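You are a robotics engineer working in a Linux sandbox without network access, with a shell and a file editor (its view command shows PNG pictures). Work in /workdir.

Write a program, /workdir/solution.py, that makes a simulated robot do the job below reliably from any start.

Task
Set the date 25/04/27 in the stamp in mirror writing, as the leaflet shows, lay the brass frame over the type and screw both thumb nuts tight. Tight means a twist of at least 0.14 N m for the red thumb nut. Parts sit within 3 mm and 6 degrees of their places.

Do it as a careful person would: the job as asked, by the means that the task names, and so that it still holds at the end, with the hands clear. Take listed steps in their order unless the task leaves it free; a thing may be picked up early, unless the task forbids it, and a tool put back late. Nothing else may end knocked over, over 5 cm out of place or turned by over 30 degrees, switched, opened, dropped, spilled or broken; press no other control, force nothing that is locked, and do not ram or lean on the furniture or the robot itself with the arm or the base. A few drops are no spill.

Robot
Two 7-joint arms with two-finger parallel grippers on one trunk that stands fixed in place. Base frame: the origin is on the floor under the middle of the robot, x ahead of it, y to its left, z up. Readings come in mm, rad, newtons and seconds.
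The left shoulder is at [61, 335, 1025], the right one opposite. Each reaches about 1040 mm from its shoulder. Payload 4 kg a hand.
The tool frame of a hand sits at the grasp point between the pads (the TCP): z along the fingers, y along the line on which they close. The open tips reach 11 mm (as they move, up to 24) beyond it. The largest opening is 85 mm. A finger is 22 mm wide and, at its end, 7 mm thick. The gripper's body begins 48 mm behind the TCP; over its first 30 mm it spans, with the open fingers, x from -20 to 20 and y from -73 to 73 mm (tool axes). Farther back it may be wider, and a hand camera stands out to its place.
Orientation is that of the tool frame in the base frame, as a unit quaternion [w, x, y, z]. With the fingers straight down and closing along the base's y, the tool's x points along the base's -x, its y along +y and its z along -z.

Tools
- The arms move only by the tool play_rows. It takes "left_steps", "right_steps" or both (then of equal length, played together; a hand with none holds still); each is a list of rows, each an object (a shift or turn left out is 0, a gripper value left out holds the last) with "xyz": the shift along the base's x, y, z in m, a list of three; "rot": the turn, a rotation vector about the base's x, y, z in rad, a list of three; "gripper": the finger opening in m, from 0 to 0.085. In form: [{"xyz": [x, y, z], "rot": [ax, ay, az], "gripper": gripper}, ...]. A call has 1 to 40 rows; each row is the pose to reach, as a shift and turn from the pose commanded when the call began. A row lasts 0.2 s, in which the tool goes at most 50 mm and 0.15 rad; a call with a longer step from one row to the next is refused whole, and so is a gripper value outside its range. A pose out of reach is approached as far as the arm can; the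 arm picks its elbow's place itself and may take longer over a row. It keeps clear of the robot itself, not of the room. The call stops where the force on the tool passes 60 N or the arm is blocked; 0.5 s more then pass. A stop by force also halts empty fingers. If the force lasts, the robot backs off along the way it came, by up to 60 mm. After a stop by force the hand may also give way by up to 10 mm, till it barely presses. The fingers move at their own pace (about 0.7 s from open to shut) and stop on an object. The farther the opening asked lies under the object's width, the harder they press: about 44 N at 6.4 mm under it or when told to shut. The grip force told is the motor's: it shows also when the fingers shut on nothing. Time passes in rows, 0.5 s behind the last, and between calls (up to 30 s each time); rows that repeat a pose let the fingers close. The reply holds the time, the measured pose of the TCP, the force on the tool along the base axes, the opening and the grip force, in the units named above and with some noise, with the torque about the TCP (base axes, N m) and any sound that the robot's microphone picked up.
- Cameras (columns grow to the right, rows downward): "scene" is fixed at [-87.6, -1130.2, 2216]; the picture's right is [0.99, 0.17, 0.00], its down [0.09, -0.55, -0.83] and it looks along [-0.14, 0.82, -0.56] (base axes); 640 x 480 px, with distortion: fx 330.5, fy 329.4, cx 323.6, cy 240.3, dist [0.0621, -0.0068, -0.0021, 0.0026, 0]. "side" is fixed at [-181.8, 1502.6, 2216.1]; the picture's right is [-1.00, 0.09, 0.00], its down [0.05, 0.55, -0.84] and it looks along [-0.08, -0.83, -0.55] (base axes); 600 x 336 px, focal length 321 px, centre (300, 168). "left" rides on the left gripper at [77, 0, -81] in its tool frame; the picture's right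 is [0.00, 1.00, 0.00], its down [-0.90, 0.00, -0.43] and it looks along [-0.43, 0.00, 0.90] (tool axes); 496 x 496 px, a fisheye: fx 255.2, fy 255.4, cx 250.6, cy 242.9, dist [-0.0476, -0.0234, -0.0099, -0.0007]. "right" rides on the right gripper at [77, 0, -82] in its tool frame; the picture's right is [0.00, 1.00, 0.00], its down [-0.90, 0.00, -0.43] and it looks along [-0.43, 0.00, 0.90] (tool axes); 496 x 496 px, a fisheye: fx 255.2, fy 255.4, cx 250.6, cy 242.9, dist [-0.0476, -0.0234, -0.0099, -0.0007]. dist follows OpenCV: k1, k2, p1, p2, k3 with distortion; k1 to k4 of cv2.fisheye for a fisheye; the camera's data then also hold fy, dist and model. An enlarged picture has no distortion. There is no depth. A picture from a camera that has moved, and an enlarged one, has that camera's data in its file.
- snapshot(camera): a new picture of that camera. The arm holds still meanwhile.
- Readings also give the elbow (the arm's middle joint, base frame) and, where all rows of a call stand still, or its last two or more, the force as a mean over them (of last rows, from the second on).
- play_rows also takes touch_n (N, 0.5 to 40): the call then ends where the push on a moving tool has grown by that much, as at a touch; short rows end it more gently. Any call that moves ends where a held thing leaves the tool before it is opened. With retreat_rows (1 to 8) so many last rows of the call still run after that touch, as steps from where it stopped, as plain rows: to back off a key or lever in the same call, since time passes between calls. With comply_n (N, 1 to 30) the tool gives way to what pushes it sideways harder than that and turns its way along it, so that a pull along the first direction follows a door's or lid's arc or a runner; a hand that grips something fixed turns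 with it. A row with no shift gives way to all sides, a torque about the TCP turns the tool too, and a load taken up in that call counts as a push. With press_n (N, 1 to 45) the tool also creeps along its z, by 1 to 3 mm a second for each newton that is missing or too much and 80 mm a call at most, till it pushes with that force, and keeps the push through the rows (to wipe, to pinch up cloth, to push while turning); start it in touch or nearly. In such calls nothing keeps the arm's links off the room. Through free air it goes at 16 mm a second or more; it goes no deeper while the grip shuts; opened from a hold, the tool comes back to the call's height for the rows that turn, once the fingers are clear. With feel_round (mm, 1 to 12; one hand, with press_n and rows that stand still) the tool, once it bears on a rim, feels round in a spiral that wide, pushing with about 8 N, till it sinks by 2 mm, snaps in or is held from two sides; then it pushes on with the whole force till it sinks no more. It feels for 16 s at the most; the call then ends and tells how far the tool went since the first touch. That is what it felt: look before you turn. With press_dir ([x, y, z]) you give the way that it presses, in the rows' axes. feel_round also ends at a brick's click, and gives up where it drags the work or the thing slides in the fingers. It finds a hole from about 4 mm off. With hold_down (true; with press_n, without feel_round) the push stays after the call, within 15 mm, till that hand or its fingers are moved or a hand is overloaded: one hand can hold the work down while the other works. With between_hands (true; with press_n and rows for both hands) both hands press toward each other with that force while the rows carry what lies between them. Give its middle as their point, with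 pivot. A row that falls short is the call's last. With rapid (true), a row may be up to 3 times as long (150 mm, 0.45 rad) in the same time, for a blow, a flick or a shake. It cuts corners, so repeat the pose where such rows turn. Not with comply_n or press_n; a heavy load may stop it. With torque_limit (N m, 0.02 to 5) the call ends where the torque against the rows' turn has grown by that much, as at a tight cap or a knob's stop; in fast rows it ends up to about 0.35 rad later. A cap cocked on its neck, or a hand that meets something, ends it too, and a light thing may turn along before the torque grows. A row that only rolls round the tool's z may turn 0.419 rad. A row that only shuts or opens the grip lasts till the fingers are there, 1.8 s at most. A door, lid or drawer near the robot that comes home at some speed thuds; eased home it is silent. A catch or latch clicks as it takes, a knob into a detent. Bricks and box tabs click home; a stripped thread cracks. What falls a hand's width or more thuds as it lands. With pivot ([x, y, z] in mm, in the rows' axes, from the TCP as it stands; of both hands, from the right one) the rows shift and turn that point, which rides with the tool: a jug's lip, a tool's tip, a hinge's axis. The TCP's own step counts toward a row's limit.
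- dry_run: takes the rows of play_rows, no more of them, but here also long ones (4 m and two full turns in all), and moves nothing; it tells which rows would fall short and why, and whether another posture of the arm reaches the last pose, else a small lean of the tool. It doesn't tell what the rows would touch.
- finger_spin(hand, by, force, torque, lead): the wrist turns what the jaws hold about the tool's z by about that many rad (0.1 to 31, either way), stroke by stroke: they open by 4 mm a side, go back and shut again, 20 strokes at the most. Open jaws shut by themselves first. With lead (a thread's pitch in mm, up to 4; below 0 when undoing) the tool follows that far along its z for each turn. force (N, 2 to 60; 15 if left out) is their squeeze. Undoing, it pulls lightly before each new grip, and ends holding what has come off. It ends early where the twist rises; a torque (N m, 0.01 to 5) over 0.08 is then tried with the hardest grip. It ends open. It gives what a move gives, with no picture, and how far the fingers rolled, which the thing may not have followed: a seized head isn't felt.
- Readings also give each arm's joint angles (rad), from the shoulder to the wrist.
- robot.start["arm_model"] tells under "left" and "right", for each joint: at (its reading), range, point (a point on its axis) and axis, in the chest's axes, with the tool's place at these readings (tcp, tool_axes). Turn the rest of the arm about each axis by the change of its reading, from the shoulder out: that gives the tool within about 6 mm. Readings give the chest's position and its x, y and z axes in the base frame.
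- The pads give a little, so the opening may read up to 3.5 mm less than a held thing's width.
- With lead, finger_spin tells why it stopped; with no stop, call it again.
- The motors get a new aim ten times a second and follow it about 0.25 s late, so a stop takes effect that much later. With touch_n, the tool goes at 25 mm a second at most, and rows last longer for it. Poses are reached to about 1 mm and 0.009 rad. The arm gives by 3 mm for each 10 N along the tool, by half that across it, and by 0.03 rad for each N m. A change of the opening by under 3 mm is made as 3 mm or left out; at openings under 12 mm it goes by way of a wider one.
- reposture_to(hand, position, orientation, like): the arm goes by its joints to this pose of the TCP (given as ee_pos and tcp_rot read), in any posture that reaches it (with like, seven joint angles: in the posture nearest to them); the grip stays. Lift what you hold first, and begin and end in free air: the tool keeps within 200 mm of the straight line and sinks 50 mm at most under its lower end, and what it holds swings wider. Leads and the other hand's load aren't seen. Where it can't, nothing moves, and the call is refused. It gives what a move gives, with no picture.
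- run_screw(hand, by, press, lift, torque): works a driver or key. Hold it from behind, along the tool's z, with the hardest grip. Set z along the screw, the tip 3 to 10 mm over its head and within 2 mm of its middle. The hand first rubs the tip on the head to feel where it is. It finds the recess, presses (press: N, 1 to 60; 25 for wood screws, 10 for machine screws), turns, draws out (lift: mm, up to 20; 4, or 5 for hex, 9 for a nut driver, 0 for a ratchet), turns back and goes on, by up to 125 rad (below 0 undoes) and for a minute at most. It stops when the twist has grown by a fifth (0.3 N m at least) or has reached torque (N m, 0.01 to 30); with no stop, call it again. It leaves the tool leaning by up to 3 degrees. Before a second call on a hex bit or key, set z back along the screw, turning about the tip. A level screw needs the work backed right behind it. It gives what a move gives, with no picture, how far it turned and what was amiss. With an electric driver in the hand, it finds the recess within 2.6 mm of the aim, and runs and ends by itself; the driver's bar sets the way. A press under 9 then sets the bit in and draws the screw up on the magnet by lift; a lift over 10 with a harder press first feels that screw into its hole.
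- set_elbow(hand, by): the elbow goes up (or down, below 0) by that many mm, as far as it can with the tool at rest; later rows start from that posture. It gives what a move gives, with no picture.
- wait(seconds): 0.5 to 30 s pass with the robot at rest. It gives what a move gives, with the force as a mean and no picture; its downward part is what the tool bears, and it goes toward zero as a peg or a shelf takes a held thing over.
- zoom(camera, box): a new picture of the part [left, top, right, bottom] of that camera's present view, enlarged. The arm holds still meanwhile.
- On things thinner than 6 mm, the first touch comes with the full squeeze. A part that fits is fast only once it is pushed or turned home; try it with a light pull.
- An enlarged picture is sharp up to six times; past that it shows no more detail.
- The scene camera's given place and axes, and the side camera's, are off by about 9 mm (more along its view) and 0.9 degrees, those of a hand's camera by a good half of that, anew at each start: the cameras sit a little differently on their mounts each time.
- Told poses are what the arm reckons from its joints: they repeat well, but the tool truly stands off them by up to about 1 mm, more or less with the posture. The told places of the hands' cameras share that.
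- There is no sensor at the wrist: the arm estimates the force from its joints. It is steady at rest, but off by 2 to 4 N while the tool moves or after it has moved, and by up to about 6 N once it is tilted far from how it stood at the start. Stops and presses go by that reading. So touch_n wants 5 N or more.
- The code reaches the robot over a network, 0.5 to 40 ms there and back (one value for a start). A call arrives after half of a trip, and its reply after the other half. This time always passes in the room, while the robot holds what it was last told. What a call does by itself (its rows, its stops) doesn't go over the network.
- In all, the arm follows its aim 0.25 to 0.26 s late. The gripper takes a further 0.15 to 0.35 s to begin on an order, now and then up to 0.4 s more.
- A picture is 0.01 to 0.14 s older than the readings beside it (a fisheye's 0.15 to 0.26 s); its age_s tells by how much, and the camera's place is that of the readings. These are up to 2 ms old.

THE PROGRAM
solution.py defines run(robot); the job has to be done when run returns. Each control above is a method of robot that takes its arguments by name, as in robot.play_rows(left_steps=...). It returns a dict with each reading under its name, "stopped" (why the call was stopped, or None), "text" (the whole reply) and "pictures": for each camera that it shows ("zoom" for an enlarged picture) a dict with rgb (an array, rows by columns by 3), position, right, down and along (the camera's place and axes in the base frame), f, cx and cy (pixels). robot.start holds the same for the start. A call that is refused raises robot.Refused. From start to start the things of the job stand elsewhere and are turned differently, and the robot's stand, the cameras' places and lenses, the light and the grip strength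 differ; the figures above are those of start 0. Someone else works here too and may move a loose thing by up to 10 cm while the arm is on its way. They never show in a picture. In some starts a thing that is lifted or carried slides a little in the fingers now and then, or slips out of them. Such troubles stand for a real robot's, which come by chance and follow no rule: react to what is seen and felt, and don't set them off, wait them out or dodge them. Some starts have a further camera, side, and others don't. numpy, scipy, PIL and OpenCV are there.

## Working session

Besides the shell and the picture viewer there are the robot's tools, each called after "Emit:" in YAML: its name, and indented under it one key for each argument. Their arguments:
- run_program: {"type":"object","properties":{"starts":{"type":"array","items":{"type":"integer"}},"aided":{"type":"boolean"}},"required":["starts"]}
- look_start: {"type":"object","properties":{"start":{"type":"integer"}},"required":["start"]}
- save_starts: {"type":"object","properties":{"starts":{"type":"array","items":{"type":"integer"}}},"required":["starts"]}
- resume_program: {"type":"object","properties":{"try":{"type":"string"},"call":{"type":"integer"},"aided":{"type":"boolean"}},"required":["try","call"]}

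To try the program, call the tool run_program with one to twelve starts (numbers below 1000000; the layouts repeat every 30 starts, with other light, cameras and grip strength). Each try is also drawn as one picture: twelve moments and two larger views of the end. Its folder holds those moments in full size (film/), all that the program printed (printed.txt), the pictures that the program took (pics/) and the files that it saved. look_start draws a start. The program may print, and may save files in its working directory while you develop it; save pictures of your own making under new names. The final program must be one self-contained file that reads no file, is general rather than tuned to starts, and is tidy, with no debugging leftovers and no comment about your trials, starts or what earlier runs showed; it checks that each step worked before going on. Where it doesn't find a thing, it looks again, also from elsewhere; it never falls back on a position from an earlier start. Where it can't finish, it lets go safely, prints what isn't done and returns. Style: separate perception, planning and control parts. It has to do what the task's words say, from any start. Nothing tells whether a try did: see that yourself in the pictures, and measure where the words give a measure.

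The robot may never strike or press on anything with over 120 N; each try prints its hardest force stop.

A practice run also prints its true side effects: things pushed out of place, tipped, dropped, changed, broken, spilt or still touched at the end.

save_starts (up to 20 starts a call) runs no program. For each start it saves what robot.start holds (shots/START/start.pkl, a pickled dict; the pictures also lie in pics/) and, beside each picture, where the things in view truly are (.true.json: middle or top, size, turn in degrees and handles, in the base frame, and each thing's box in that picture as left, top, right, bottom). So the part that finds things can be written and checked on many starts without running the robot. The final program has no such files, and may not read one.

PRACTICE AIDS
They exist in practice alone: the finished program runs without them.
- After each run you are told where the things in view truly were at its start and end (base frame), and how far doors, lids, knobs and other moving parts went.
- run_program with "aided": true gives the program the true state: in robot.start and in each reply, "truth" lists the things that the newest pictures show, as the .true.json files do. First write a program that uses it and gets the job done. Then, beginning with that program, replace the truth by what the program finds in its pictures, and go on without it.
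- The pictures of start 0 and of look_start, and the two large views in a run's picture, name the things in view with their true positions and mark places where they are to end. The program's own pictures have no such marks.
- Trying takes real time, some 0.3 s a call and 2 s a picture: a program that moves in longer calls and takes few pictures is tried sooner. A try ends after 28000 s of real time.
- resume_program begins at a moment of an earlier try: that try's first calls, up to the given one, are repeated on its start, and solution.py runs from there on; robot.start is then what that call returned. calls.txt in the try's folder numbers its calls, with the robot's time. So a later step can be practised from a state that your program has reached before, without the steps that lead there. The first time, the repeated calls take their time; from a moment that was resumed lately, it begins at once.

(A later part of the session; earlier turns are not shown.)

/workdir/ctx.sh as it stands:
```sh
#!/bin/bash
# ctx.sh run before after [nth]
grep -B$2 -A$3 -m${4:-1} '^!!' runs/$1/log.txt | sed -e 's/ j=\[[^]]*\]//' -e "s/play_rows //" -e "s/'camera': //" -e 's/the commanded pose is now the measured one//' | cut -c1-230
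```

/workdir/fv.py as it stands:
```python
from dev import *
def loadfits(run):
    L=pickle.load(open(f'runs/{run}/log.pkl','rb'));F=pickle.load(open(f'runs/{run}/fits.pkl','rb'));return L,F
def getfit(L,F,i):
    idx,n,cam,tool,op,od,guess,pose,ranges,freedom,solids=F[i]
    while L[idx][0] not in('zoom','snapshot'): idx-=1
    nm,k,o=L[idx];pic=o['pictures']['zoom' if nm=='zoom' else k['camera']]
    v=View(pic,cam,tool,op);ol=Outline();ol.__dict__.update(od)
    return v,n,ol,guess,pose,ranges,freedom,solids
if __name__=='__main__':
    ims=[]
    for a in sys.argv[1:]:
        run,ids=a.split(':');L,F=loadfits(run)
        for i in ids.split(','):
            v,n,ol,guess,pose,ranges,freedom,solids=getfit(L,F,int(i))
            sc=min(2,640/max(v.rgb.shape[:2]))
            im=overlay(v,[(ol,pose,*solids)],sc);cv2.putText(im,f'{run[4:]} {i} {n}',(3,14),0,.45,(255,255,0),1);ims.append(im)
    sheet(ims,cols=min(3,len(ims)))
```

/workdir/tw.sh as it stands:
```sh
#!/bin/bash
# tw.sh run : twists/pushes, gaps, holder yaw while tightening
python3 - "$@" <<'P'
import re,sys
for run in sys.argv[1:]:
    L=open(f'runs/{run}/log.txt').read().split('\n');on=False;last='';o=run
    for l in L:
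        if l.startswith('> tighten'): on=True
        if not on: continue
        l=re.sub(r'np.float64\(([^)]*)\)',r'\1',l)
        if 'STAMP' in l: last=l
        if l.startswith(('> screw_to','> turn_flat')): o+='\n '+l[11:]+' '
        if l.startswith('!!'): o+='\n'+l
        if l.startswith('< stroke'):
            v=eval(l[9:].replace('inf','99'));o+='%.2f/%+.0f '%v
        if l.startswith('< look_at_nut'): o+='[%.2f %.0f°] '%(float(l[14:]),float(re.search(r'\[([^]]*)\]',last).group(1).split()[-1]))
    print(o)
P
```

Emit:
run_program:
  starts: [82,83,84,85,86,87,88,89]

```text
start 82: the program ran to its end; ended at 917 s after 483 calls; force stops 0; side effects: none; picture: runs/019_start82/film.png
truly, at the start (base frame, mm): date stamp holder middle [696.0, -488.0, 745.0], turned -151.0 degrees; zero type middle [754.0, -247.0, 744.0], turned -135.0 degrees; two type middle [700.0, -301.0, 744.0], turned -135.0 degrees; two type middle [673.0, -328.0, 744.0], turned -135.0 degrees; four type middle [619.0, -381.0, 744.0], turned -135.0 degrees; five type middle [714.0, -207.0, 744.0], turned -135.0 degrees; seven type middle [687.0, -234.0, 744.0], turned -135.0 degrees; slash type middle [633.0, -288.0, 744.0], turned -135.0 degrees; slash type middle [606.0, -315.0, 744.0], turned -135.0 degrees; brass clamp frame middle [485.0, -498.0, 732.0], turned -143.0 degrees; red thumb nut middle [514.0, -578.0, 726.0], turned 87.0 degrees; red thumb nut middle [586.0, -598.0, 726.0], turned 3.0 degrees; drinking water tap middle [520.0, 67.0, 807.0], turned to 0.0 degrees (shut 0.0, open 25.0); frame rest middle [485.0, -498.0, 725.0], turned -143.0 degrees; eight type middle [660.0, -261.0, 744.0], turned -135.0 degrees; type rack middle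 [666.0, -294.0, 726.0], turned -135.0 degrees
truly, at the end (base frame, mm): date stamp holder middle [687.0, -478.0, 745.0], turned -155.0 degrees; zero type middle [678.0, -481.0, 760.0], turned -155.0 degrees; two type middle [629.0, -504.0, 760.0], turned -155.0 degrees; two type middle [727.0, -459.0, 760.0], turned -155.0 degrees; four type middle [695.0, -474.0, 760.0], turned -155.0 degrees; five type middle [645.0, -497.0, 760.0], turned -155.0 degrees; seven type middle [744.0, -451.0, 760.0], turned -155.0 degrees; slash type middle [662.0, -489.0, 760.0], turned -155.0 degrees; slash type middle [711.0, -466.0, 760.0], turned -155.0 degrees; brass clamp frame middle [687.0, -477.0, 758.0], turned -155.0 degrees; red thumb nut middle [767.0, -440.0, 767.0], turned 92.0 degrees; red thumb nut middle [606.0, -515.0, 767.0], turned 0.0 degrees; frame rest middle [485.0, -498.0, 725.0], turned -143.0 degrees; three type middle [646.0, -354.0, 744.0], turned -135.0 degrees; type rack middle [666.0, -294.0, 726.0], turned -135.0 degrees; eight type middle [660.0, -261.0, 744.0], turned -135.0 degrees
truly, parts that move: drinking water tap turns from 0 (shut) to 25 (open) degrees: 0 at the start, 0 to 0 on the way, 0 at the end

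start 83: the program ran to its end; ended at 955 s after 504 calls; force stops 0; side effects: none; picture: runs/019_start83/film.png
truly, at the start (base frame, mm): date stamp holder middle [708.0, -401.0, 745.0], turned -153.0 degrees; zero type middle [716.0, -249.0, 744.0], turned -139.0 degrees; two type middle [659.0, -299.0, 744.0], turned -139.0 degrees; two type middle [630.0, -324.0, 744.0], turned -139.0 degrees; four type middle [573.0, -374.0, 744.0], turned -139.0 degrees; five type middle [680.0, -207.0, 744.0], turned -139.0 degrees; seven type middle [651.0, -232.0, 744.0], turned -139.0 degrees; slash type middle [594.0, -281.0, 744.0], turned -139.0 degrees; slash type middle [565.0, -306.0, 744.0], turned -139.0 degrees; brass clamp frame middle [398.0, -495.0, 732.0], turned -129.0 degrees; red thumb nut middle [563.0, -589.0, 726.0], turned 152.0 degrees; red thumb nut middle [476.0, -371.0, 726.0], turned -12.0 degrees; drinking water tap middle [484.0, 103.0, 807.0], turned to 0.0 degrees (shut 0.0, open 25.0); frame rest middle [398.0, -495.0, 725.0], turned -129.0 degrees; mailer leaflet middle [510.0, -857.0, 853.0], turned 45.0 degrees; three type middle [602.0, -349.0, 744.0], turned -139.0 degrees
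truly, at the end (base frame, mm): date stamp holder middle [697.0, -401.0, 745.0], turned -158.0 degrees; zero type middle [688.0, -404.0, 760.0], turned -157.0 degrees; two type middle [639.0, -425.0, 760.0], turned -158.0 degrees; two type middle [738.0, -383.0, 760.0], turned -157.0 degrees; four type middle [705.0, -397.0, 760.0], turned -158.0 degrees; five type middle [655.0, -418.0, 760.0], turned -157.0 degrees; seven type middle [755.0, -376.0, 760.0], turned -158.0 degrees; slash type middle [672.0, -411.0, 760.0], turned -158.0 degrees; slash type middle [722.0, -390.0, 760.0], turned -157.0 degrees; brass clamp frame middle [697.0, -400.0, 758.0], turned -158.0 degrees; red thumb nut middle [779.0, -367.0, 767.0], turned 159.0 degrees; red thumb nut middle [614.0, -435.0, 767.0], turned -6.0 degrees; three type middle [602.0, -349.0, 744.0], turned -139.0 degrees; frame rest middle [398.0, -495.0, 725.0], turned -129.0 degrees; type rack middle [626.0, -290.0, 726.0], turned -139.0 degrees; eight type middle [622.0, -257.0, 744.0], turned -139.0 degrees
truly, parts that move: drinking water tap turns from 0 (shut) to 25 (open) degrees: 0 at the start, 0 to 0 on the way, 0 at the end

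start 84: the program ran to its end; ended at 955 s after 490 calls; force stops 0; side effects: none; picture: runs/019_start84/film.png
truly, at the start (base frame, mm): date stamp holder middle [631.0, -533.0, 745.0], turned -141.0 degrees; zero type middle [758.0, -303.0, 744.0], turned -136.0 degrees; two type middle [703.0, -356.0, 744.0], turned -136.0 degrees; two type middle [676.0, -383.0, 744.0], turned -136.0 degrees; four type middle [621.0, -436.0, 744.0], turned -136.0 degrees; five type middle [718.0, -263.0, 744.0], turned -136.0 degrees; seven type middle [691.0, -290.0, 744.0], turned -136.0 degrees; slash type middle [637.0, -343.0, 744.0], turned -136.0 degrees; slash type middle [610.0, -369.0, 744.0], turned -136.0 degrees; brass clamp frame middle [455.0, -555.0, 732.0], turned -123.0 degrees; red thumb nut middle [575.0, -316.0, 726.0], turned 51.0 degrees; red thumb nut middle [505.0, -672.0, 726.0], turned -147.0 degrees; drinking water tap middle [520.0, 67.0, 807.0], turned to 0.0 degrees (shut 0.0, open 25.0); frame rest middle [455.0, -555.0, 725.0], turned -123.0 degrees; three type middle [649.0, -409.0, 744.0], turned -136.0 degrees; mango pouch middle [349.0, 348.0, 902.0], turned -43.0 degrees
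truly, at the end (base frame, mm): date stamp holder middle [634.0, -532.0, 745.0], turned -140.0 degrees; zero type middle [627.0, -537.0, 760.0], turned -141.0 degrees; two type middle [585.0, -571.0, 760.0], turned -140.0 degrees; two type middle [668.0, -503.0, 760.0], turned -141.0 degrees; four type middle [641.0, -526.0, 760.0], turned -141.0 degrees; five type middle [599.0, -560.0, 760.0], turned -140.0 degrees; seven type middle [682.0, -491.0, 760.0], turned -141.0 degrees; slash type middle [613.0, -549.0, 760.0], turned -140.0 degrees; slash type middle [655.0, -514.0, 760.0], turned -141.0 degrees; brass clamp frame middle [634.0, -530.0, 758.0], turned -140.0 degrees; red thumb nut middle [703.0, -475.0, 767.0], turned 67.0 degrees; red thumb nut middle [565.0, -588.0, 767.0], turned 81.0 degrees; three type middle [649.0, -409.0, 744.0], turned -136.0 degrees; frame rest middle [455.0, -555.0, 725.0], turned -123.0 degrees; eight type middle [664.0, -316.0, 744.0], turned -136.0 degrees; type rack middle [670.0, -349.0, 726.0], turned -136.0 degrees
truly, parts that move: drinking water tap turns from 0 (shut) to 25 (open) degrees: 0 at the start, 0 to 0 on the way, 0 at the end

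start 85: the program ran to its end; ended at 990 s after 511 calls; force stops 0; side effects: none; picture: runs/019_start85/film.png
truly, at the start (base frame, mm): date stamp holder middle [746.0, 318.0, 745.0], turned -62.0 degrees; zero type middle [622.0, 438.0, 744.0], turned -86.0 degrees; two type middle [627.0, 363.0, 744.0], turned -86.0 degrees; two type middle [630.0, 325.0, 744.0], turned -86.0 degrees; four type middle [636.0, 249.0, 744.0], turned -86.0 degrees; five type middle [566.0, 434.0, 744.0], turned -86.0 degrees; seven type middle [569.0, 396.0, 744.0], turned -86.0 degrees; slash type middle [575.0, 321.0, 744.0], turned -86.0 degrees; slash type middle [577.0, 283.0, 744.0], turned -86.0 degrees; brass clamp frame middle [601.0, 47.0, 732.0], turned -108.0 degrees; red thumb nut middle [734.0, 25.0, 726.0], turned -10.0 degrees; red thumb nut middle [723.0, 91.0, 726.0], turned -156.0 degrees; frame rest middle [601.0, 47.0, 725.0], turned -108.0 degrees; one type middle [625.0, 401.0, 744.0], turned -86.0 degrees; eight type middle [572.0, 358.0, 744.0], turned -86.0 degrees; drinking water tap middle [220.0, 515.0, 807.0], turned to 0.0 degrees (shut 0.0, open 25.0)
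truly, at the end (base frame, mm): date stamp holder middle [736.0, 317.0, 745.0], turned -68.0 degrees; zero type middle [739.0, 309.0, 760.0], turned -68.0 degrees; two type middle [759.0, 259.0, 760.0], turned -68.0 degrees; two type middle [718.0, 358.0, 760.0], turned -68.0 degrees; four type middle [732.0, 326.0, 760.0], turned -68.0 degrees; five type middle [752.0, 275.0, 760.0], turned -68.0 degrees; seven type middle [712.0, 376.0, 760.0], turned -68.0 degrees; slash type middle [745.0, 292.0, 760.0], turned -68.0 degrees; slash type middle [725.0, 342.0, 760.0], turned -68.0 degrees; brass clamp frame middle [734.0, 317.0, 758.0], turned -68.0 degrees; red thumb nut middle [702.0, 400.0, 767.0], turned 86.0 degrees; red thumb nut middle [769.0, 234.0, 767.0], turned 159.0 degrees; three type middle [633.0, 287.0, 744.0], turned -86.0 degrees; frame rest middle [601.0, 47.0, 725.0], turned -108.0 degrees; type rack middle [601.0, 342.0, 726.0], turned -86.0 degrees; eight type middle [571.0, 358.0, 744.0], turned -86.0 degrees
truly, parts that move: drinking water tap turns from 0 (shut) to 25 (open) degrees: 0 at the start, 0 to 0 on the way, 0 at the end
#127 Looking again: the arm was stopped: stopped in row 4 (left hand): the held thing left the tool; the commanded pose is now the measured one.

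start 86: the program ran to its end; ended at 998 s after 518 calls; force stops 0; side effects: none; picture: runs/019_start86/film.png
truly, at the start (base frame, mm): date stamp holder middle [720.0, 211.0, 745.0], turned 95.0 degrees; zero type middle [616.0, 427.0, 744.0], turned -91.0 degrees; two type middle [615.0, 351.0, 744.0], turned -91.0 degrees; two type middle [614.0, 313.0, 744.0], turned -91.0 degrees; four type middle [612.0, 237.0, 744.0], turned -91.0 degrees; five type middle [560.0, 428.0, 744.0], turned -91.0 degrees; seven type middle [559.0, 390.0, 744.0], turned -91.0 degrees; slash type middle [558.0, 314.0, 744.0], turned -91.0 degrees; slash type middle [557.0, 276.0, 744.0], turned -91.0 degrees; brass clamp frame middle [611.0, 88.0, 732.0], turned -85.0 degrees; red thumb nut middle [687.0, -34.0, 726.0], turned 80.0 degrees; red thumb nut middle [754.0, -35.0, 726.0], turned 27.0 degrees; eight type middle [559.0, 352.0, 744.0], turned -91.0 degrees; one type middle [615.0, 389.0, 744.0], turned -91.0 degrees; type rack middle [586.0, 332.0, 726.0], turned -91.0 degrees; three type middle [613.0, 275.0, 744.0], turned -91.0 degrees
truly, at the end (base frame, mm): date stamp holder middle [727.0, 209.0, 745.0], turned 93.0 degrees; zero type middle [727.0, 200.0, 760.0], turned -87.0 degrees; two type middle [730.0, 146.0, 760.0], turned -87.0 degrees; two type middle [724.0, 253.0, 760.0], turned -87.0 degrees; four type middle [726.0, 218.0, 760.0], turned -87.0 degrees; five type middle [729.0, 164.0, 760.0], turned -87.0 degrees; seven type middle [723.0, 272.0, 760.0], turned -87.0 degrees; slash type middle [728.0, 182.0, 760.0], turned -87.0 degrees; slash type middle [725.0, 236.0, 760.0], turned -87.0 degrees; brass clamp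 frame middle [726.0, 208.0, 758.0], turned -87.0 degrees; red thumb nut middle [722.0, 298.0, 767.0], turned 178.0 degrees; red thumb nut middle [731.0, 120.0, 767.0], turned -34.0 degrees; frame rest middle [611.0, 88.0, 725.0], turned -85.0 degrees; three type middle [613.0, 275.0, 744.0], turned -91.0 degrees; type rack middle [586.0, 332.0, 726.0], turned -91.0 degrees; eight type middle [558.0, 352.0, 744.0], turned -91.0 degrees

start 87: the program ran to its end; ended at 412 s after 280 calls; force stops 0; side effects: none; picture: runs/019_start87/film.png
truly, at the start (base frame, mm): date stamp holder middle [702.0, 29.0, 745.0], turned -123.0 degrees; zero type middle [669.0, 479.0, 744.0], turned -85.0 degrees; two type middle [676.0, 404.0, 744.0], turned -85.0 degrees; two type middle [679.0, 366.0, 744.0], turned -85.0 degrees; four type middle [686.0, 290.0, 744.0], turned -85.0 degrees; five type middle [613.0, 474.0, 744.0], turned -85.0 degrees; seven type middle [616.0, 436.0, 744.0], turned -85.0 degrees; slash type middle [623.0, 361.0, 744.0], turned -85.0 degrees; slash type middle [627.0, 323.0, 744.0], turned -85.0 degrees; brass clamp frame middle [571.0, 88.0, 732.0], turned -96.0 degrees; red thumb nut middle [758.0, 267.0, 726.0], turned -97.0 degrees; red thumb nut middle [541.0, 408.0, 726.0], turned -129.0 degrees; eight type middle [620.0, 398.0, 744.0], turned -85.0 degrees; three type middle [683.0, 328.0, 744.0], turned -85.0 degrees; type rack middle [649.0, 382.0, 726.0], turned -85.0 degrees; one type middle [672.0, 441.0, 744.0], turned -85.0 degrees
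truly, at the end (base frame, mm): date stamp holder middle [684.0, 31.0, 745.0], turned -123.0 degrees; zero type middle [679.0, 23.0, 760.0], turned -123.0 degrees; two type middle [650.0, -22.0, 760.0], turned -123.0 degrees; two type middle [708.0, 69.0, 760.0], turned -123.0 degrees; four type middle [689.0, 38.0, 760.0], turned -123.0 degrees; five type middle [659.0, -7.0, 760.0], turned -123.0 degrees; seven type middle [718.0, 84.0, 760.0], turned -123.0 degrees; slash type middle [669.0, 8.0, 760.0], turned -123.0 degrees; slash type middle [699.0, 53.0, 760.0], turned -123.0 degrees; brass clamp frame middle [574.0, 86.0, 732.0], turned -95.0 degrees; red thumb nut middle [758.0, 267.0, 726.0], turned -97.0 degrees; three type middle [682.0, 328.0, 744.0], turned -85.0 degrees; frame rest middle [571.0, 88.0, 725.0], turned -96.0 degrees; eight type middle [620.0, 398.0, 744.0], turned -85.0 degrees; type rack middle [649.0, 382.0, 726.0], turned -85.0 degrees; one type middle [672.0, 441.0, 744.0], turned -85.0 degrees
#131 Looking again: the holder is no longer where it was.
#160 Looking again: the holder is no longer where it was.
#189 Looking again: the holder is no longer where it was.
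#218 Looking again: the holder is no longer where it was.
#247 Looking again: the holder is no longer where it was.
#276 Stopped: the holder is no longer where it was. Not done: laying the frame, putting on both nuts, tightening the nuts.

start 88: the program ran to its end; ended at 883 s after 459 calls; force stops 0; side effects: none; picture: runs/019_start88/film.png
truly, at the start (base frame, mm): date stamp holder middle [509.0, -540.0, 745.0], turned -153.0 degrees; zero type middle [703.0, -230.0, 744.0], turned -146.0 degrees; two type middle [640.0, -273.0, 744.0], turned -146.0 degrees; two type middle [609.0, -294.0, 744.0], turned -146.0 degrees; four type middle [546.0, -336.0, 744.0], turned -146.0 degrees; five type middle [672.0, -184.0, 744.0], turned -146.0 degrees; seven type middle [641.0, -205.0, 744.0], turned -146.0 degrees; slash type middle [578.0, -248.0, 744.0], turned -146.0 degrees; slash type middle [546.0, -269.0, 744.0], turned -146.0 degrees; brass clamp frame middle [390.0, -423.0, 732.0], turned -118.0 degrees; red thumb nut middle [523.0, -410.0, 726.0], turned 50.0 degrees; red thumb nut middle [622.0, -414.0, 726.0], turned -28.0 degrees; drinking water tap middle [449.0, 138.0, 807.0], turned to 0.0 degrees (shut 0.0, open 25.0); frame rest middle [390.0, -423.0, 725.0], turned -118.0 degrees; mailer leaflet middle [475.0, -821.0, 853.0], turned 45.0 degrees; date stamp leaflet middle [789.0, -526.0, 853.0], turned -136.0 degrees
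truly, at the end (base frame, mm): date stamp holder middle [513.0, -540.0, 745.0], turned -154.0 degrees; zero type middle [504.0, -544.0, 760.0], turned -154.0 degrees; two type middle [456.0, -567.0, 760.0], turned -154.0 degrees; two type middle [553.0, -520.0, 760.0], turned -154.0 degrees; four type middle [521.0, -536.0, 760.0], turned -155.0 degrees; five type middle [472.0, -559.0, 760.0], turned -154.0 degrees; seven type middle [569.0, -513.0, 760.0], turned -154.0 degrees; slash type middle [488.0, -551.0, 760.0], turned -155.0 degrees; slash type middle [537.0, -528.0, 760.0], turned -154.0 degrees; brass clamp frame middle [512.0, -540.0, 758.0], turned -154.0 degrees; red thumb nut middle [433.0, -578.0, 767.0], turned 94.0 degrees; red thumb nut middle [593.0, -502.0, 767.0], turned -31.0 degrees; frame rest middle [390.0, -423.0, 725.0], turned -118.0 degrees; three type middle [577.0, -315.0, 744.0], turned -146.0 degrees; type rack middle [609.0, -260.0, 726.0], turned -146.0 degrees; eight type middle [609.0, -226.0, 744.0], turned -146.0 degrees
truly, parts that move: drinking water tap turns from 0 (shut) to 25 (open) degrees: 0 at the start, 0 to 0 on the way, 0 at the end

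start 89: the program ran to its end; ended at 930 s after 489 calls; force stops 0; side effects: none; picture: runs/019_start89/film.png
truly, at the start (base frame, mm): date stamp holder middle [600.0, -436.0, 745.0], turned -136.0 degrees; zero type middle [673.0, -187.0, 744.0], turned -128.0 degrees; two type middle [627.0, -247.0, 744.0], turned -128.0 degrees; two type middle [603.0, -277.0, 744.0], turned -128.0 degrees; four type middle [557.0, -337.0, 744.0], turned -128.0 degrees; five type middle [629.0, -152.0, 744.0], turned -128.0 degrees; seven type middle [606.0, -182.0, 744.0], turned -128.0 degrees; slash type middle [559.0, -242.0, 744.0], turned -128.0 degrees; slash type middle [536.0, -272.0, 744.0], turned -128.0 degrees; brass clamp frame middle [391.0, -537.0, 732.0], turned -125.0 degrees; red thumb nut middle [441.0, -597.0, 726.0], turned -132.0 degrees; drinking water tap middle [449.0, 138.0, 807.0], turned to 0.0 degrees (shut 0.0, open 25.0); frame rest middle [391.0, -537.0, 725.0], turned -125.0 degrees; mailer leaflet middle [475.0, -821.0, 853.0], turned 45.0 degrees; eight type middle [583.0, -212.0, 744.0], turned -128.0 degrees; date stamp leaflet middle [784.0, -520.0, 853.0], turned -133.0 degrees
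truly, at the end (base frame, mm): date stamp holder middle [605.0, -437.0, 745.0], turned -135.0 degrees; zero type middle [599.0, -443.0, 760.0], turned -135.0 degrees; two type middle [560.0, -481.0, 760.0], turned -135.0 degrees; two type middle [637.0, -405.0, 760.0], turned -135.0 degrees; four type middle [611.0, -431.0, 760.0], turned -135.0 degrees; five type middle [573.0, -468.0, 760.0], turned -135.0 degrees; seven type middle [650.0, -392.0, 760.0], turned -135.0 degrees; slash type middle [586.0, -456.0, 760.0], turned -135.0 degrees; slash type middle [624.0, -418.0, 760.0], turned -135.0 degrees; brass clamp frame middle [605.0, -436.0, 758.0], turned -135.0 degrees; red thumb nut middle [668.0, -374.0, 767.0], turned -20.0 degrees; red thumb nut middle [542.0, -499.0, 767.0], turned -139.0 degrees; three type middle [580.0, -307.0, 744.0], turned -128.0 degrees; frame rest middle [391.0, -537.0, 725.0], turned -125.0 degrees; type rack middle [593.0, -244.0, 726.0], turned -128.0 degrees; eight type middle [583.0, -212.0, 744.0], turned -128.0 degrees
truly, parts that move: drinking water tap turns from 0 (shut) to 25 (open) degrees: 0 at the start, 0 to 0 on the way, 0 at the end
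```

```bash
cd /workdir; ./tw.sh 019_start8{2,3,4,5,6,8,9} | tr -d '\n' | sed 's/019_/\n&/g; s/  */ /g'; echo; ./ctx.sh 019_start85 14 12; ./ctx.sh 019_start87 16 0
```

```text
019_start82 [-1] [-0.02 -152°] 0.00/+3 -0.01/+1 0.03/+1 [-0.12 -152°] [1] [0.19 -152°] 0.03/+1 0.03/-0 0.03/-0 [0.06 -151°] [-1] [-0.12 -152°] 0.01/+1 0.01/+1 0.02/-0 [-0.26 -151°] [1] [0.04 -151°] 0.04/+0 0.04/+0 0.03/+1 [-0.10 -152°] [-1] [-0.25 -152°] 0.01/-2 0.00/+0 0.10/+0 [-0.37 -151°] [1] [-0.07 -151°] 0.05/-2 0.07/+0 0.10/-0 [-0.23 -152°] [-1] [-0.35 -152°] 0.00/+0 0.20/+0 0.18/+1 0.28/+0 [-0.42 -153°] [1] [-0.20 -155°] 0.14/-0 0.15/+1 0.18/-3 0.18/+3 0.20/+0 0.21/+1 [-0.30 -156°] 
019_start83 [-1] [0.22 -154°] 0.00/+4 0.01/+2 0.00/+0 [0.08 -155°] [1] [0.18 -155°] 0.02/-0 0.04/+0 0.01/+0 [0.06 -156°] [-1] [0.10 -156°] 0.00/+1 0.01/-1 0.02/-0 [-0.04 -156°] [1] [0.07 -156°] 0.06/+1 0.03/+0 0.01/+1 [-0.05 -157°] [-1] [-0.03 -156°] 0.01/+1 0.03/+0 0.05/+1 [-0.18 -157°] [1] [-0.03 -156°] 0.05/+0 0.03/-1 0.04/-0 [-0.19 -157°] [-1] [-0.16 -156°] -0.03/+1 0.02/+0 0.04/-1 [-0.26 -156°] [1] [-0.19 -156°] 0.05/+0 -0.04/+1 0.04/-2 [-0.26 -157°] [-1] [-0.23 -157°] 0.10/-1 0.16/+0 0.21/+1 [-0.35 -158°] [1] [-0.28 -158°] 0.16/+2 0.25/-1 [-0.34 -158°] 
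019_start84 [-1] [0.11 -140°] -0.02/-2 -0.02/-0 0.00/-1 [-0.02 -140°] [1] [0.24 -140°] 0.02/-2 0.03/-1 0.02/-1 [0.12 -140°] [-1] [-0.03 -140°] -0.03/-1 -0.01/+1 0.02/+1 [-0.15 -140°] [1] [0.13 -140°] 0.02/-0 0.02/+1 0.02/-2 [-0.02 -140°] [-1] [-0.14 -140°] 0.01/+2 0.02/-2 0.02/+0 [-0.26 -140°] [1] [-0.02 -140°] 0.03/-1 0.03/+2 0.03/-1 [-0.17 -141°] [-1] [-0.27 -140°] 0.04/+0 0.06/-0 0.09/-0 [-0.36 -140°] [1] [-0.14 -140°] 0.07/-0 0.09/+1 0.12/-1 [-0.23 -142°] [-1] [-0.38 -140°] 0.20/+1 0.25/+1 [-0.41 -140°] [1] [-0.25 -140°] 0.26/-0 [-0.26 -141°] 
019_start85 [-1] [0.13 -67°] -0.02/+2 -0.02/+1 0.00/+1 [0.01 -67°] [1] [0.17 -67°] 0.02/+4 0.05/+2 0.05/+1 [0.07 -67°] [-1] [-0.03 -67°] -0.03/-1 -0.02/-1 -0.01/+1 [-0.14 -67°] [1] [0.04 -67°] 0.04/+0 0.03/+0 0.00/+0 [-0.06 -67°] [-1] [-0.15 -67°] 0.02/+0 0.02/-1 0.01/+1 [-0.26 -67°] [1] [-0.07 -67°] 0.03/-0 0.08/+1 0.06/+0 [-0.17 -68°] [-1] [-0.26 -67°] 0.02/-0 0.07/-0 0.04/-1 [-0.38 -67°] [1] [-0.21 -67°] 0.13/-1 0.16/+0 0.21/+1 [-0.26 -68°] [-1] [-0.38 -68°] 0.20/+2 0.34/+1 [-0.44 -68°] 
019_start86 [-1] [0.18 -86°] 0.02/+2 0.00/+1 -0.02/-0 [0.06 -86°] [1] [0.17 -86°] 0.04/+4 0.05/-0 0.04/+2 [0.03 -86°] [-1] [0.02 -86°] -0.04/+0 0.04/+1 -0.02/-0 [-0.08 -86°] [1] [0.03 -86°] 0.04/-0 0.04/+1 0.05/-0 [-0.12 -86°] [-1] [-0.06 -86°] -0.01/+0 0.00/+0 -0.02/+0 [-0.20 -86°] [1] [-0.11 -86°] 0.00/+0 0.00/+0 0.07/-3 [-0.21 -86°] [-1] [-0.19 -86°] -0.02/-1 0.04/-1 0.05/-1 [-0.31 -86°] [1] [-0.23 -86°] 0.10/+0 0.12/+2 0.16/+1 [-0.34 -88°] [-1] [-0.33 -86°] 0.15/+2 -0.07/+2 0.10/-3 [-0.36 -87°] [1] [-0.32 -87°] 0.23/+1 [-0.36 -87°] [-1] [-0.36 -87°] 0.22/+1 [-0.39 -87°] 
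019_start88 [-1] [-0.00 -154°] -0.01/+0 -0.01/+0 0.03/+0 [-0.12 -154°] [1] [0.18 -154°] 0.06/-2 0.01/-1 0.04/+0 [0.06 -154°] [-1] [-0.08 -154°] 0.03/-1 0.01/+0 0.01/+0 [-0.26 -154°] [1] [0.03 -154°] 0.04/-1 0.04/+1 0.08/-2 [-0.08 -155°] [-1] [-0.23 -155°] 0.01/+0 0.10/+0 0.10/+0 [-0.36 -154°] [1] [-0.07 -154°] 0.07/+1 0.11/+0 0.10/-2 [-0.19 -155°] [-1] [-0.37 -155°] 0.17/+0 0.29/+0 [-0.37 -155°] [1] [-0.21 -155°] 0.13/+3 0.13/+0 0.17/-1 0.19/-2 0.22/+0 [-0.27 -155°] 
019_start89 [-1] [0.25 -136°] 0.00/-0 -0.01/-0 0.01/-0 [0.11 -135°] [1] [0.15 -136°] 0.01/-1 0.03/-1 0.05/-1 [0.04 -136°] [-1] [0.15 -136°] -0.03/+2 0.01/-0 0.02/-0 [0.00 -135°] [1] [0.04 -136°] 0.09/-1 0.05/+1 0.05/-1 [-0.09 -136°] [-1] [-0.02 -136°] -0.01/-0 0.01/+0 0.02/-0 [-0.14 -135°] [1] [-0.10 -135°] 0.17/-1 0.05/+1 0.04/+1 [-0.23 -136°] [-1] [-0.12 -136°] 0.02/-2 0.06/+0 0.10/+2 [-0.25 -135°] [1] [-0.20 -135°] 0.13/-2 0.08/+1 0.14/+1 0.18/+1 0.06/-1 0.20/-2 [-0.32 -135°] [-1] [-0.24 -135°] 0.15/-0 0.19/-0 0.22/+0 [-0.30 -135°] [1] [-0.31 -135°] 0.31/+0 [-0.32 -135°] 
    face / 1.02 [0.5 0. ]
    face 0 1.02 [-0.   0.5]
    face 4 1.0 [-0.   0.5]
    face / 1.01 [0.5 0. ]
    face 2 0.99 [0.5 0. ]
    face 7 0.98 [-0.  -0.5]
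> pick_frame []
  #123 t=167.4 {'left_steps': 12} p=[600.2, 48.3, 796.2] F=[0.5, 1.2, 0.4] T=[-0.3, 0.07, -0.07] w=45.1 g=0.1 
  #124 zoom {'left', 'box': [202, 77, 298, 321]}
    fit47 FRAME [ 601.57   46.86  735.38   -0.      0.   -108.25] d [ 1.33  1.68  0.38 -0.    0.   -0.06] q=0.90 n=154
  #125 t=170.2 {'left_steps': 11, 'touch_n': 14.0} p=[601.5, 46.7, 746.6] F=[0.0, 0.2, -0.4] T=[0.0, 0.03, 0.02] w=45.1 g=0.0 
  #126 t=171.9 {'left_steps': 1} p=[601.5, 46.7, 746.9] F=[0.0, 0.3, -0.4] T=[-0.02, -0.02, -0.01] w=36.0 g=39.1 
> hover [33.0]
  #127 t=173.0 {'left_steps': 16} p=[601.7, 46.8, 831.1] F=[0.3, -1.2, -1.2] T=[0.09, 0.1, 0.01] w=12.5 g=1.6 stopped in row 4 (left hand): the held thing left the tool; 
!! Looking again: the arm was stopped: stopped in row 4 (left hand): the held thing left the tool; .
> put_down []
> look_round []
  #128 t=175.4 {'left_steps': 9} p=[663.3, 298.0, 930.7] F=[-0.1, -1.5, -0.3] T=[0.03, -0.02, 0.01] w=85.2 g=0.0 
  #129 snapshot {'left'}
  #130 t=177.3 {'left_steps': 7} p=[660.7, 107.5, 930.7] F=[-0.9, -0.2, -0.3] T=[0.0, -0.01, 0.03] w=85.2 g=0.0 
  #131 snapshot {'left'}
  #132 t=179.3 {'left_steps': 7} p=[620.8, -56.1, 930.7] F=[1.7, -0.8, -0.7] T=[-0.03, 0.23, 0.08] w=85.2 g=0.0 
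  #133 snapshot {'left'}
> find_stamp []
> look_at_holder []
  #134 t=182.6 {'left_steps': 6} p=[602.9, 54.0, 839.7] F=[0.9, -1.3, 0.9] T=[0.06, 0.1, 0.0] w=85.2 g=0.3 
  #135 zoom {'left', 'box': [197, 80, 304, 359]}
    face 7 0.98 [0.5 0. ]
> pick_frame []
  #124 t=185.2 {'left_steps': 8} p=[571.2, 87.0, 796.4] F=[1.6, -0.9, 2.0] T=[0.17, 0.23, 0.06] w=44.9 g=0.1 
  #125 zoom {'left', 'box': [189, 74, 294, 333]}
    fit47 FRAME [571.24  87.47 735.64  -0.    -0.   -95.8 ] d [-0.43 -0.08  0.64 -0.   -0.    0.35] q=0.82 n=158
  #126 t=188.0 {'left_steps': 11, 'touch_n': 14.0} p=[571.0, 88.0, 746.6] F=[0.0, 0.2, 0.4] T=[0.01, -0.13, 0.0] w=44.9 g=0.0 
  #127 t=189.6 {'left_steps': 1} p=[571.0, 88.1, 746.9] F=[-0.7, 0.7, 0.7] T=[-0.17, -0.13, -0.05] w=36.0 g=24.2 
> hover [33.0]
  #128 t=192.6 {'left_steps': 12} p=[684.6, 31.1, 806.0] F=[0.0, -2.1, -2.5] T=[0.27, 0.01, 0.05] w=36.0 g=23.8 
  #129 zoom {'left', 'box': [162, 59, 311, 361]}
    fit48 FRAME [ 684.45   31.07  794.57    0.08    0.   -123.21] d [-0.51 -0.13 -0.17 -0.03  0.1  -0.12] q=0.88 n=128
> hover [24.0]
  #130 t=193.8 {'left_steps': 3} p=[684.1, 30.7, 797.4] F=[0.7, -1.3, -3.5] T=[0.24, 0.12, 0.06] w=36.0 g=23.6 
  #131 zoom {'left', 'box': [168, 67, 306, 360]}
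    fit49 FRAME [ 683.93   30.71  785.84    0.01    0.11 -123.22] d [-0.02 -0.03 -0.13 -0.05  0.07 -0.03] q=0.95 n=128
    face / 0.69 [-0.5  1. ]
!! Looking again: the holder is no longer where it was.
```

```bash
cd /workdir && cat src/c_find.py; grep -B2 '^!!' runs/019_start87/log.txt | cut -c1-150; for s in 82 83 84 85 86 88 89; do grep -A3 'FRAME' runs/019_start$s/log.txt | grep face | tr '\n' ' '; echo; done; python3 fv.py 019_start87:49,48
```

```text
# ======================================================================================
# Perception: finding the mat and the parts on it
# ======================================================================================

SOLID = (0, 0)            # a shape without a hole


class TopView:
    """Pictures redrawn on a level plane. Columns run along the x of `pose`, rows against its y."""

    def __init__(self, views, pose, half, step, solids=()):
        self.pose, self.step = pose, step
        self.middle = np.floor(np.array(half) / step)
        columns, rows = np.meshgrid(*(np.arange(2 * count + 1) for count in self.middle))
        points = self.place(np.stack([columns.ravel(), rows.ravel()], axis=1))
        total, weights = np.zeros((*rows.shape, 3)), np.zeros((*rows.shape, 1))
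        for view in views:
            nearness = 200.0 / np.linalg.norm(points - view.camera[:3, 3], axis=1)
            weight = (view.sees(points, solids) * nearness ** 8).reshape(weights.shape)
            blur = np.clip(0.35 * step * view.pixels_per_mm(pose[:3, 3]), 0.3, 3.0)
            pixels = view.project(points).reshape(*rows.shape, 2).astype(np.float32)
            picture = cv2.GaussianBlur(view.rgb.astype(np.float32), (0, 0), blur)
            total += weight * cv2.remap(picture, pixels, None, cv2.INTER_LINEAR)
            weights += weight
        self.seen = weights[..., 0] > 0
        self.rgb = (total / np.maximum(weights, 1e-12)).astype(np.float32)

    def place(self, pixels):
        flat = (np.asarray(pixels, float) - self.middle) * [self.step, -self.step]
        return transform(self.pose, np.concatenate([flat, np.zeros_like(flat[..., :1])], axis=-1))

    def pixel(self, points):
        return transform(np.linalg.inv(self.pose), points)[..., :2] / [self.step, -self.step] + self.middle


def tints(rgb):
    """How much greener than red, and than blue, each pixel is, whatever its brightness."""
    logs = np.log(rgb + 8.0)
    return logs[..., 1] - logs[..., 0], logs[..., 1] - logs[..., 2]


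def disc(radius):
    return cv2.getStructuringElement(cv2.MORPH_ELLIPSE, (2 * int(radius) + 1,) * 2)


def mat_mask(top):
    """The pixels that show the green mat, judged against the neutral surfaces in the same picture."""
    over_red, over_blue = tints(cv2.GaussianBlur(top.rgb, (0, 0), 1.0))
    pale = top.seen & (top.rgb[..., 1] > 50) & (np.abs(over_red - over_blue) < 0.3)
    if not pale.any():
        return pale
    green = over_red + over_blue
    neutral, greenest = np.percentile(green[pale], [20, 97])
    mask = pale & (green > neutral + max(0.045, 0.55 * (greenest - neutral))) & (green < greenest + 0.1)
    return cv2.morphologyEx(mask.astype(np.uint8), cv2.MORPH_OPEN, disc(8 / top.step)) > 0


def shape_mask(step, yaw, half, hole):
    """A rectangle with a rectangular hole, turned by `yaw`, as weights that add up to one."""
    count = int(np.hypot(*half) / step) + 1
    right, up = np.meshgrid(np.arange(-count, count + 1) * step, np.arange(count, -count - 1, -1) * step)
    x, y = np.abs(right * np.cos(yaw) + up * np.sin(yaw)), np.abs(up * np.cos(yaw) - right * np.sin(yaw))
    inside, cut = (np.clip(np.minimum(a - x, b - y) / step + 0.5, 0, 1) for a, b in (half, hole))
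    mask = inside * (1 - cut * (hole[0] > 0))
    return (mask / mask.sum()).astype(np.float32)


def match_shape(top, terms, yaw_step, count=1, apart=40.0):
    """The best places, as (score, pose), for a pattern whose terms are (weight, map, half, hole)."""
    best = np.full(top.seen.shape, -np.inf, np.float32)
    yaws = np.zeros_like(best)
    for yaw in np.arange(0, np.pi, yaw_step):
        score = sum(weight * cv2.filter2D(values.astype(np.float32), -1, shape_mask(top.step, yaw, half, hole),
                                          borderType=cv2.BORDER_CONSTANT)
                    for weight, values, half, hole in terms)
        yaws[score > best] = yaw
        best = np.maximum(best, score)
    found = []
    for _ in range(count):
        _, score, _, pixel = cv2.minMaxLoc(best)
        found.append((score, level_pose(top.place(pixel), yaw_of(top.pose) + yaws[pixel[::-1]])))
        cv2.circle(best, pixel, int(apart / top.step), -1e6, -1)
    return found


def facing(pose, yaw):
    """The pose of a part that looks the same from both ends, with its x nearest to `yaw`."""
    return pose if abs(wrap(yaw_of(pose) - yaw)) <= np.pi / 2 else pose @ level_pose([0, 0, 0], np.pi)


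def find_mat(views):
    """The pose of the mat's free part: x to the right along its front edge, y away from the robot."""
    tops = [TopView([view], level_pose([500, 0, TABLE_HEIGHT]), (600, 1000), 6.0) for view in views]
    green = np.any([mat_mask(top) for top in tops], axis=0)
    wider = (MAT_HALF[0] + 50, MAT_HALF[1] + 50)
    score, pose = match_shape(tops[0], [(1, green, MAT_HALF, SOLID), (-1, green, wider, MAT_HALF)], 0.03)[0]
    return facing(pose, np.arctan2(pose[1, 3], pose[0, 3]) - np.pi / 2) if score > 0.2 else None


def ramp(values, low, high):
    return np.clip((values - low) / (high - low), 0, 1)


class Survey:
    """Finds the parts roughly, by their shapes and by their colours relative to the mat's."""

    def __init__(self, views, mat):
        self.mat, self.views = mat, []
        for view in views:
            top = TopView([view], mat, MAT_HALF, 6.0)
            gain = 160.0 / np.median(top.rgb[top.seen], axis=0) if top.seen.any() else 1.0
            self.views.append(View({**view.lens, "rgb": view.rgb * gain}, view.camera, view.tool, view.opening))

    def colours(self, height, step, solids=()):
        """A top view at this height over the table, with how red, yellow and dark each pixel is."""
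        top = TopView(self.views, self.mat @ make_pose([BESIDE_MAT / 2, 0, height]),
                      (MAT_HALF[0] + BESIDE_MAT / 2 + 10, MAT_HALF[1] + 10), step, solids)
        over_red, over_blue = tints(top.rgb)
        return top, -over_red * top.seen, over_blue * top.seen, -np.log((top.rgb[..., 1] + 8) / 168) * top.seen

    def best(self, top, terms, least, count):
        found = match_shape(top, terms, 0.035, count)
        return [facing(pose, yaw_of(self.mat)) for score, pose in found if score > least]

    def racks(self):
        top, red, yellow, _ = self.colours(RACK_FLOOR, 3.0)
        wood = ramp(np.minimum(red, yellow), 0.06, 0.14)
        return self.best(top, [(1, wood, RACK_HALF, SOLID), (-1, wood, np.add(RACK_HALF, 10), RACK_HALF)], 0.45, 1)

    def holders(self):
        top, red, yellow, dark = self.colours(HOLDER_HEIGHT, 2.5)
        steel = ramp(yellow, 0.08, -0.03) * ramp(red, -0.02, 0.04) * ramp(dark, 0.8, 0.4)
        row, ends = (72, POCKET_HALF[1]), ((102, 17), (74, 30))
        return self.best(top, [(1, ramp(dark, 0.3, 1.0), row, SOLID), (1, steel, *ends),
                               (-1, ramp(dark, 0.3, 1.0), *ends), (-0.5, steel, (118, 17), (106, 30))], 0.7, 2)

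    def frames(self, height=REST_HEIGHT + FRAME_THICKNESS):
        top, red, yellow, _ = self.colours(height, 2.5)
        brass = ramp(yellow - 0.7 * red, 0.12, 0.35)
        return self.best(top, [(1, brass, FRAME_HALF, WINDOW_HALF),
                               (-1, brass, np.add(FRAME_HALF, 10), np.add(FRAME_HALF, 3))], 0.4, 2)

    def nuts(self, solids=()):
        top, red, yellow, dark = self.colours(NUT_HEIGHT, 1.5, solids)
        paint = ramp(red - np.maximum(yellow, 0), 0.2, 0.5) * ramp(dark, 1.7, 1.3)
        found = match_shape(top, [(1, paint, (9, 9), (3, 3)), (-1, paint, (20, 20), (14, 14))], np.pi, 4, 15.0)
        return [pose for score, pose in found if score > 0.35]


FACE_STEP = 0.5


def face_picture(strokes):
    """A type's face as it looks from above: the character mirrored, black on white."""
    picture = np.ones((31 * 5, 25 * 5), np.float32)
    points = np.array(strokes) * -5 / FACE_STEP + [62, 77]
    cv2.polylines(picture, [np.rint(points).astype(np.int32)], False, 0.0, int(9.5 / FACE_STEP))
    return cv2.GaussianBlur(cv2.resize(picture, (25, 31), interpolation=cv2.INTER_AREA), (0, 0), 0.7)


FACES = {character: face_picture(strokes) for character, strokes in STROKES.items()}


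def read_face(top, pixel, yaws):
    """The best (score, character, pose) for a type's face near this pixel of a top view."""
    grey, best = top.rgb.mean(axis=2), (-1.0, None, None)
    for yaw in yaws:
        c, s = np.cos(yaw), np.sin(yaw)
        warp = np.array([[c, s, pixel[0] - 18 * c - 21 * s], [-s, c, pixel[1] + 18 * s - 21 * c]])
        patch = cv2.warpAffine(grey, warp, (37, 43), flags=cv2.INTER_LINEAR | cv2.WARP_INVERSE_MAP)
        for character, face in FACES.items():
            _, score, _, (x, y) = cv2.minMaxLoc(cv2.matchTemplate(patch, face, cv2.TM_CCOEFF_NORMED))
            score += 0.03 * c       # characters that look the same upside down count as upright
            if score > best[0]:
                best = (score, character, level_pose(top.place(warp @ [x + 12, y + 15, 1]), yaw_of(top.pose) + yaw))
    return best


def read_types(views, pose, half):
    """The (character, pose) of all types whose faces lie in a rectangle around `pose`, at its height."""
    top = TopView(views, pose, half, FACE_STEP)
    blue = cv2.GaussianBlur(top.rgb[..., 2], (0, 0), 0.8)
    shade = blue / (cv2.morphologyEx(blue, cv2.MORPH_CLOSE, disc(2.5 / FACE_STEP)) + 1)
    found, tried = [], []
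    for level in (0.7, 0.55, 0.8, 0.4):
        ink = (top.seen & (shade < level)).astype(np.uint8)
        for left, upper, width, height, area in cv2.connectedComponentsWithStats(ink)[2][1:]:
            middle = np.array([left + (width - 1) / 2, upper + (height - 1) / 2])
            if (not 9 < max(width, height) * FACE_STEP < 19 or area * FACE_STEP ** 2 < 14
                    or any(np.linalg.norm(middle - other) < radius for other, radius in tried)):
                continue
            score, character, place = read_face(top, middle, np.radians(np.arange(0, 360, 6)))
            tried.append((middle, (10.0 if score > 0.86 else 1.5) / FACE_STEP))
            if score > 0.86:
                found.append((character, place))
    return found


def shows_character(view, pose, character):
    """Whether a face with this character lies at this pose, the right way up."""
    top = TopView([view], pose, (12, 12), FACE_STEP)
    score, read, place = read_face(top, top.middle, [0.0])
    return read == character and score > 0.8 and distance(place, pose) < 1.7


def characters_set(view, holder):
    """How many of the date's characters, from the first on, show in their pockets."""
    return next((index for index, character in enumerate(DATE)
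                 if not shows_character(view, holder @ type_seat(index), character)), len(DATE))


    fit49 FRAME [ 683.93   30.71  785.84    0.01    0.11 -123.22] d [-0.02 -0.03 -0.13 -0.05  0.07 -0.03] q=0.95 n=128
    face / 0.69 [-0.5  1. ]
!! Looking again: the holder is no longer where it was.
--
    fit64 FRAME [ 684.09   30.46  786.14    0.05   -0.3  -123.34] d [-0.11 -0.06  0.05  0.09 -0.26 -0.03] q=0.88 n=128
    face 7 0.68 [0.5 3. ]
!! Looking again: the holder is no longer where it was.
--
    fit79 FRAME [ 684.3    30.82  785.99    0.2    -0.18 -123.13] d [ 0.   -0.05 -0.26  0.06  0.07 -0.04] q=0.93 n=128
    face / 0.67 [0.  0.5]
!! Looking again: the holder is no longer where it was.
--
    fit94 FRAME [ 684.21   30.53  785.69   -0.21   -0.08 -123.73] d [-0.01  0.02  0.24 -0.07 -0.12 -0.03] q=0.88 n=128
    face 7 0.75 [0.5 3. ]
!! Looking again: the holder is no longer where it was.
--
    fit109 FRAME [ 684.64   30.83  785.97    0.17    0.31 -123.18] d [ 0.05 -0.04 -0.13  0.08  0.19 -0.04] q=0.86 n=125
    face 7 0.7 [-0.  3.]
!! Looking again: the holder is no longer where it was.
--
    face 7 0.69 [0.5 3. ]
> undone []
!! Stopped: the holder is no longer where it was. Not done: laying the frame, putting on both nuts, tightening the nuts.
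    face / 0.99 [1. 0.]     face 2 0.97 [1. 0.] 
    face / 0.9 [0.5 0. ]     face 2 0.93 [0.5 0. ]     face / 0.92 [-0.  0.]     face 2 0.93 [0. 0.]     face / 0.94 [0.5 0.5]     face 2 0.95 [0.5 0. ]     face / 0.92 [0.5 0. ]     face 2 0.96 [0.5 0. ] 
    face / 0.98 [ 0.5 -0.5]     face 2 0.97 [0.5 0. ] 
    face / 1.01 [ 0.5 -0.5]     face 2 0.98 [0.5 0. ] 
    face / 1.0 [-0.  0.]     face 2 1.01 [0. 0.] 
    face / 0.82 [ 1.  -0.5]     face 2 0.92 [ 1. -0.] 
    face / 0.99 [-0.   0.5]     face 2 0.99 [-0.5  0.5] 
```

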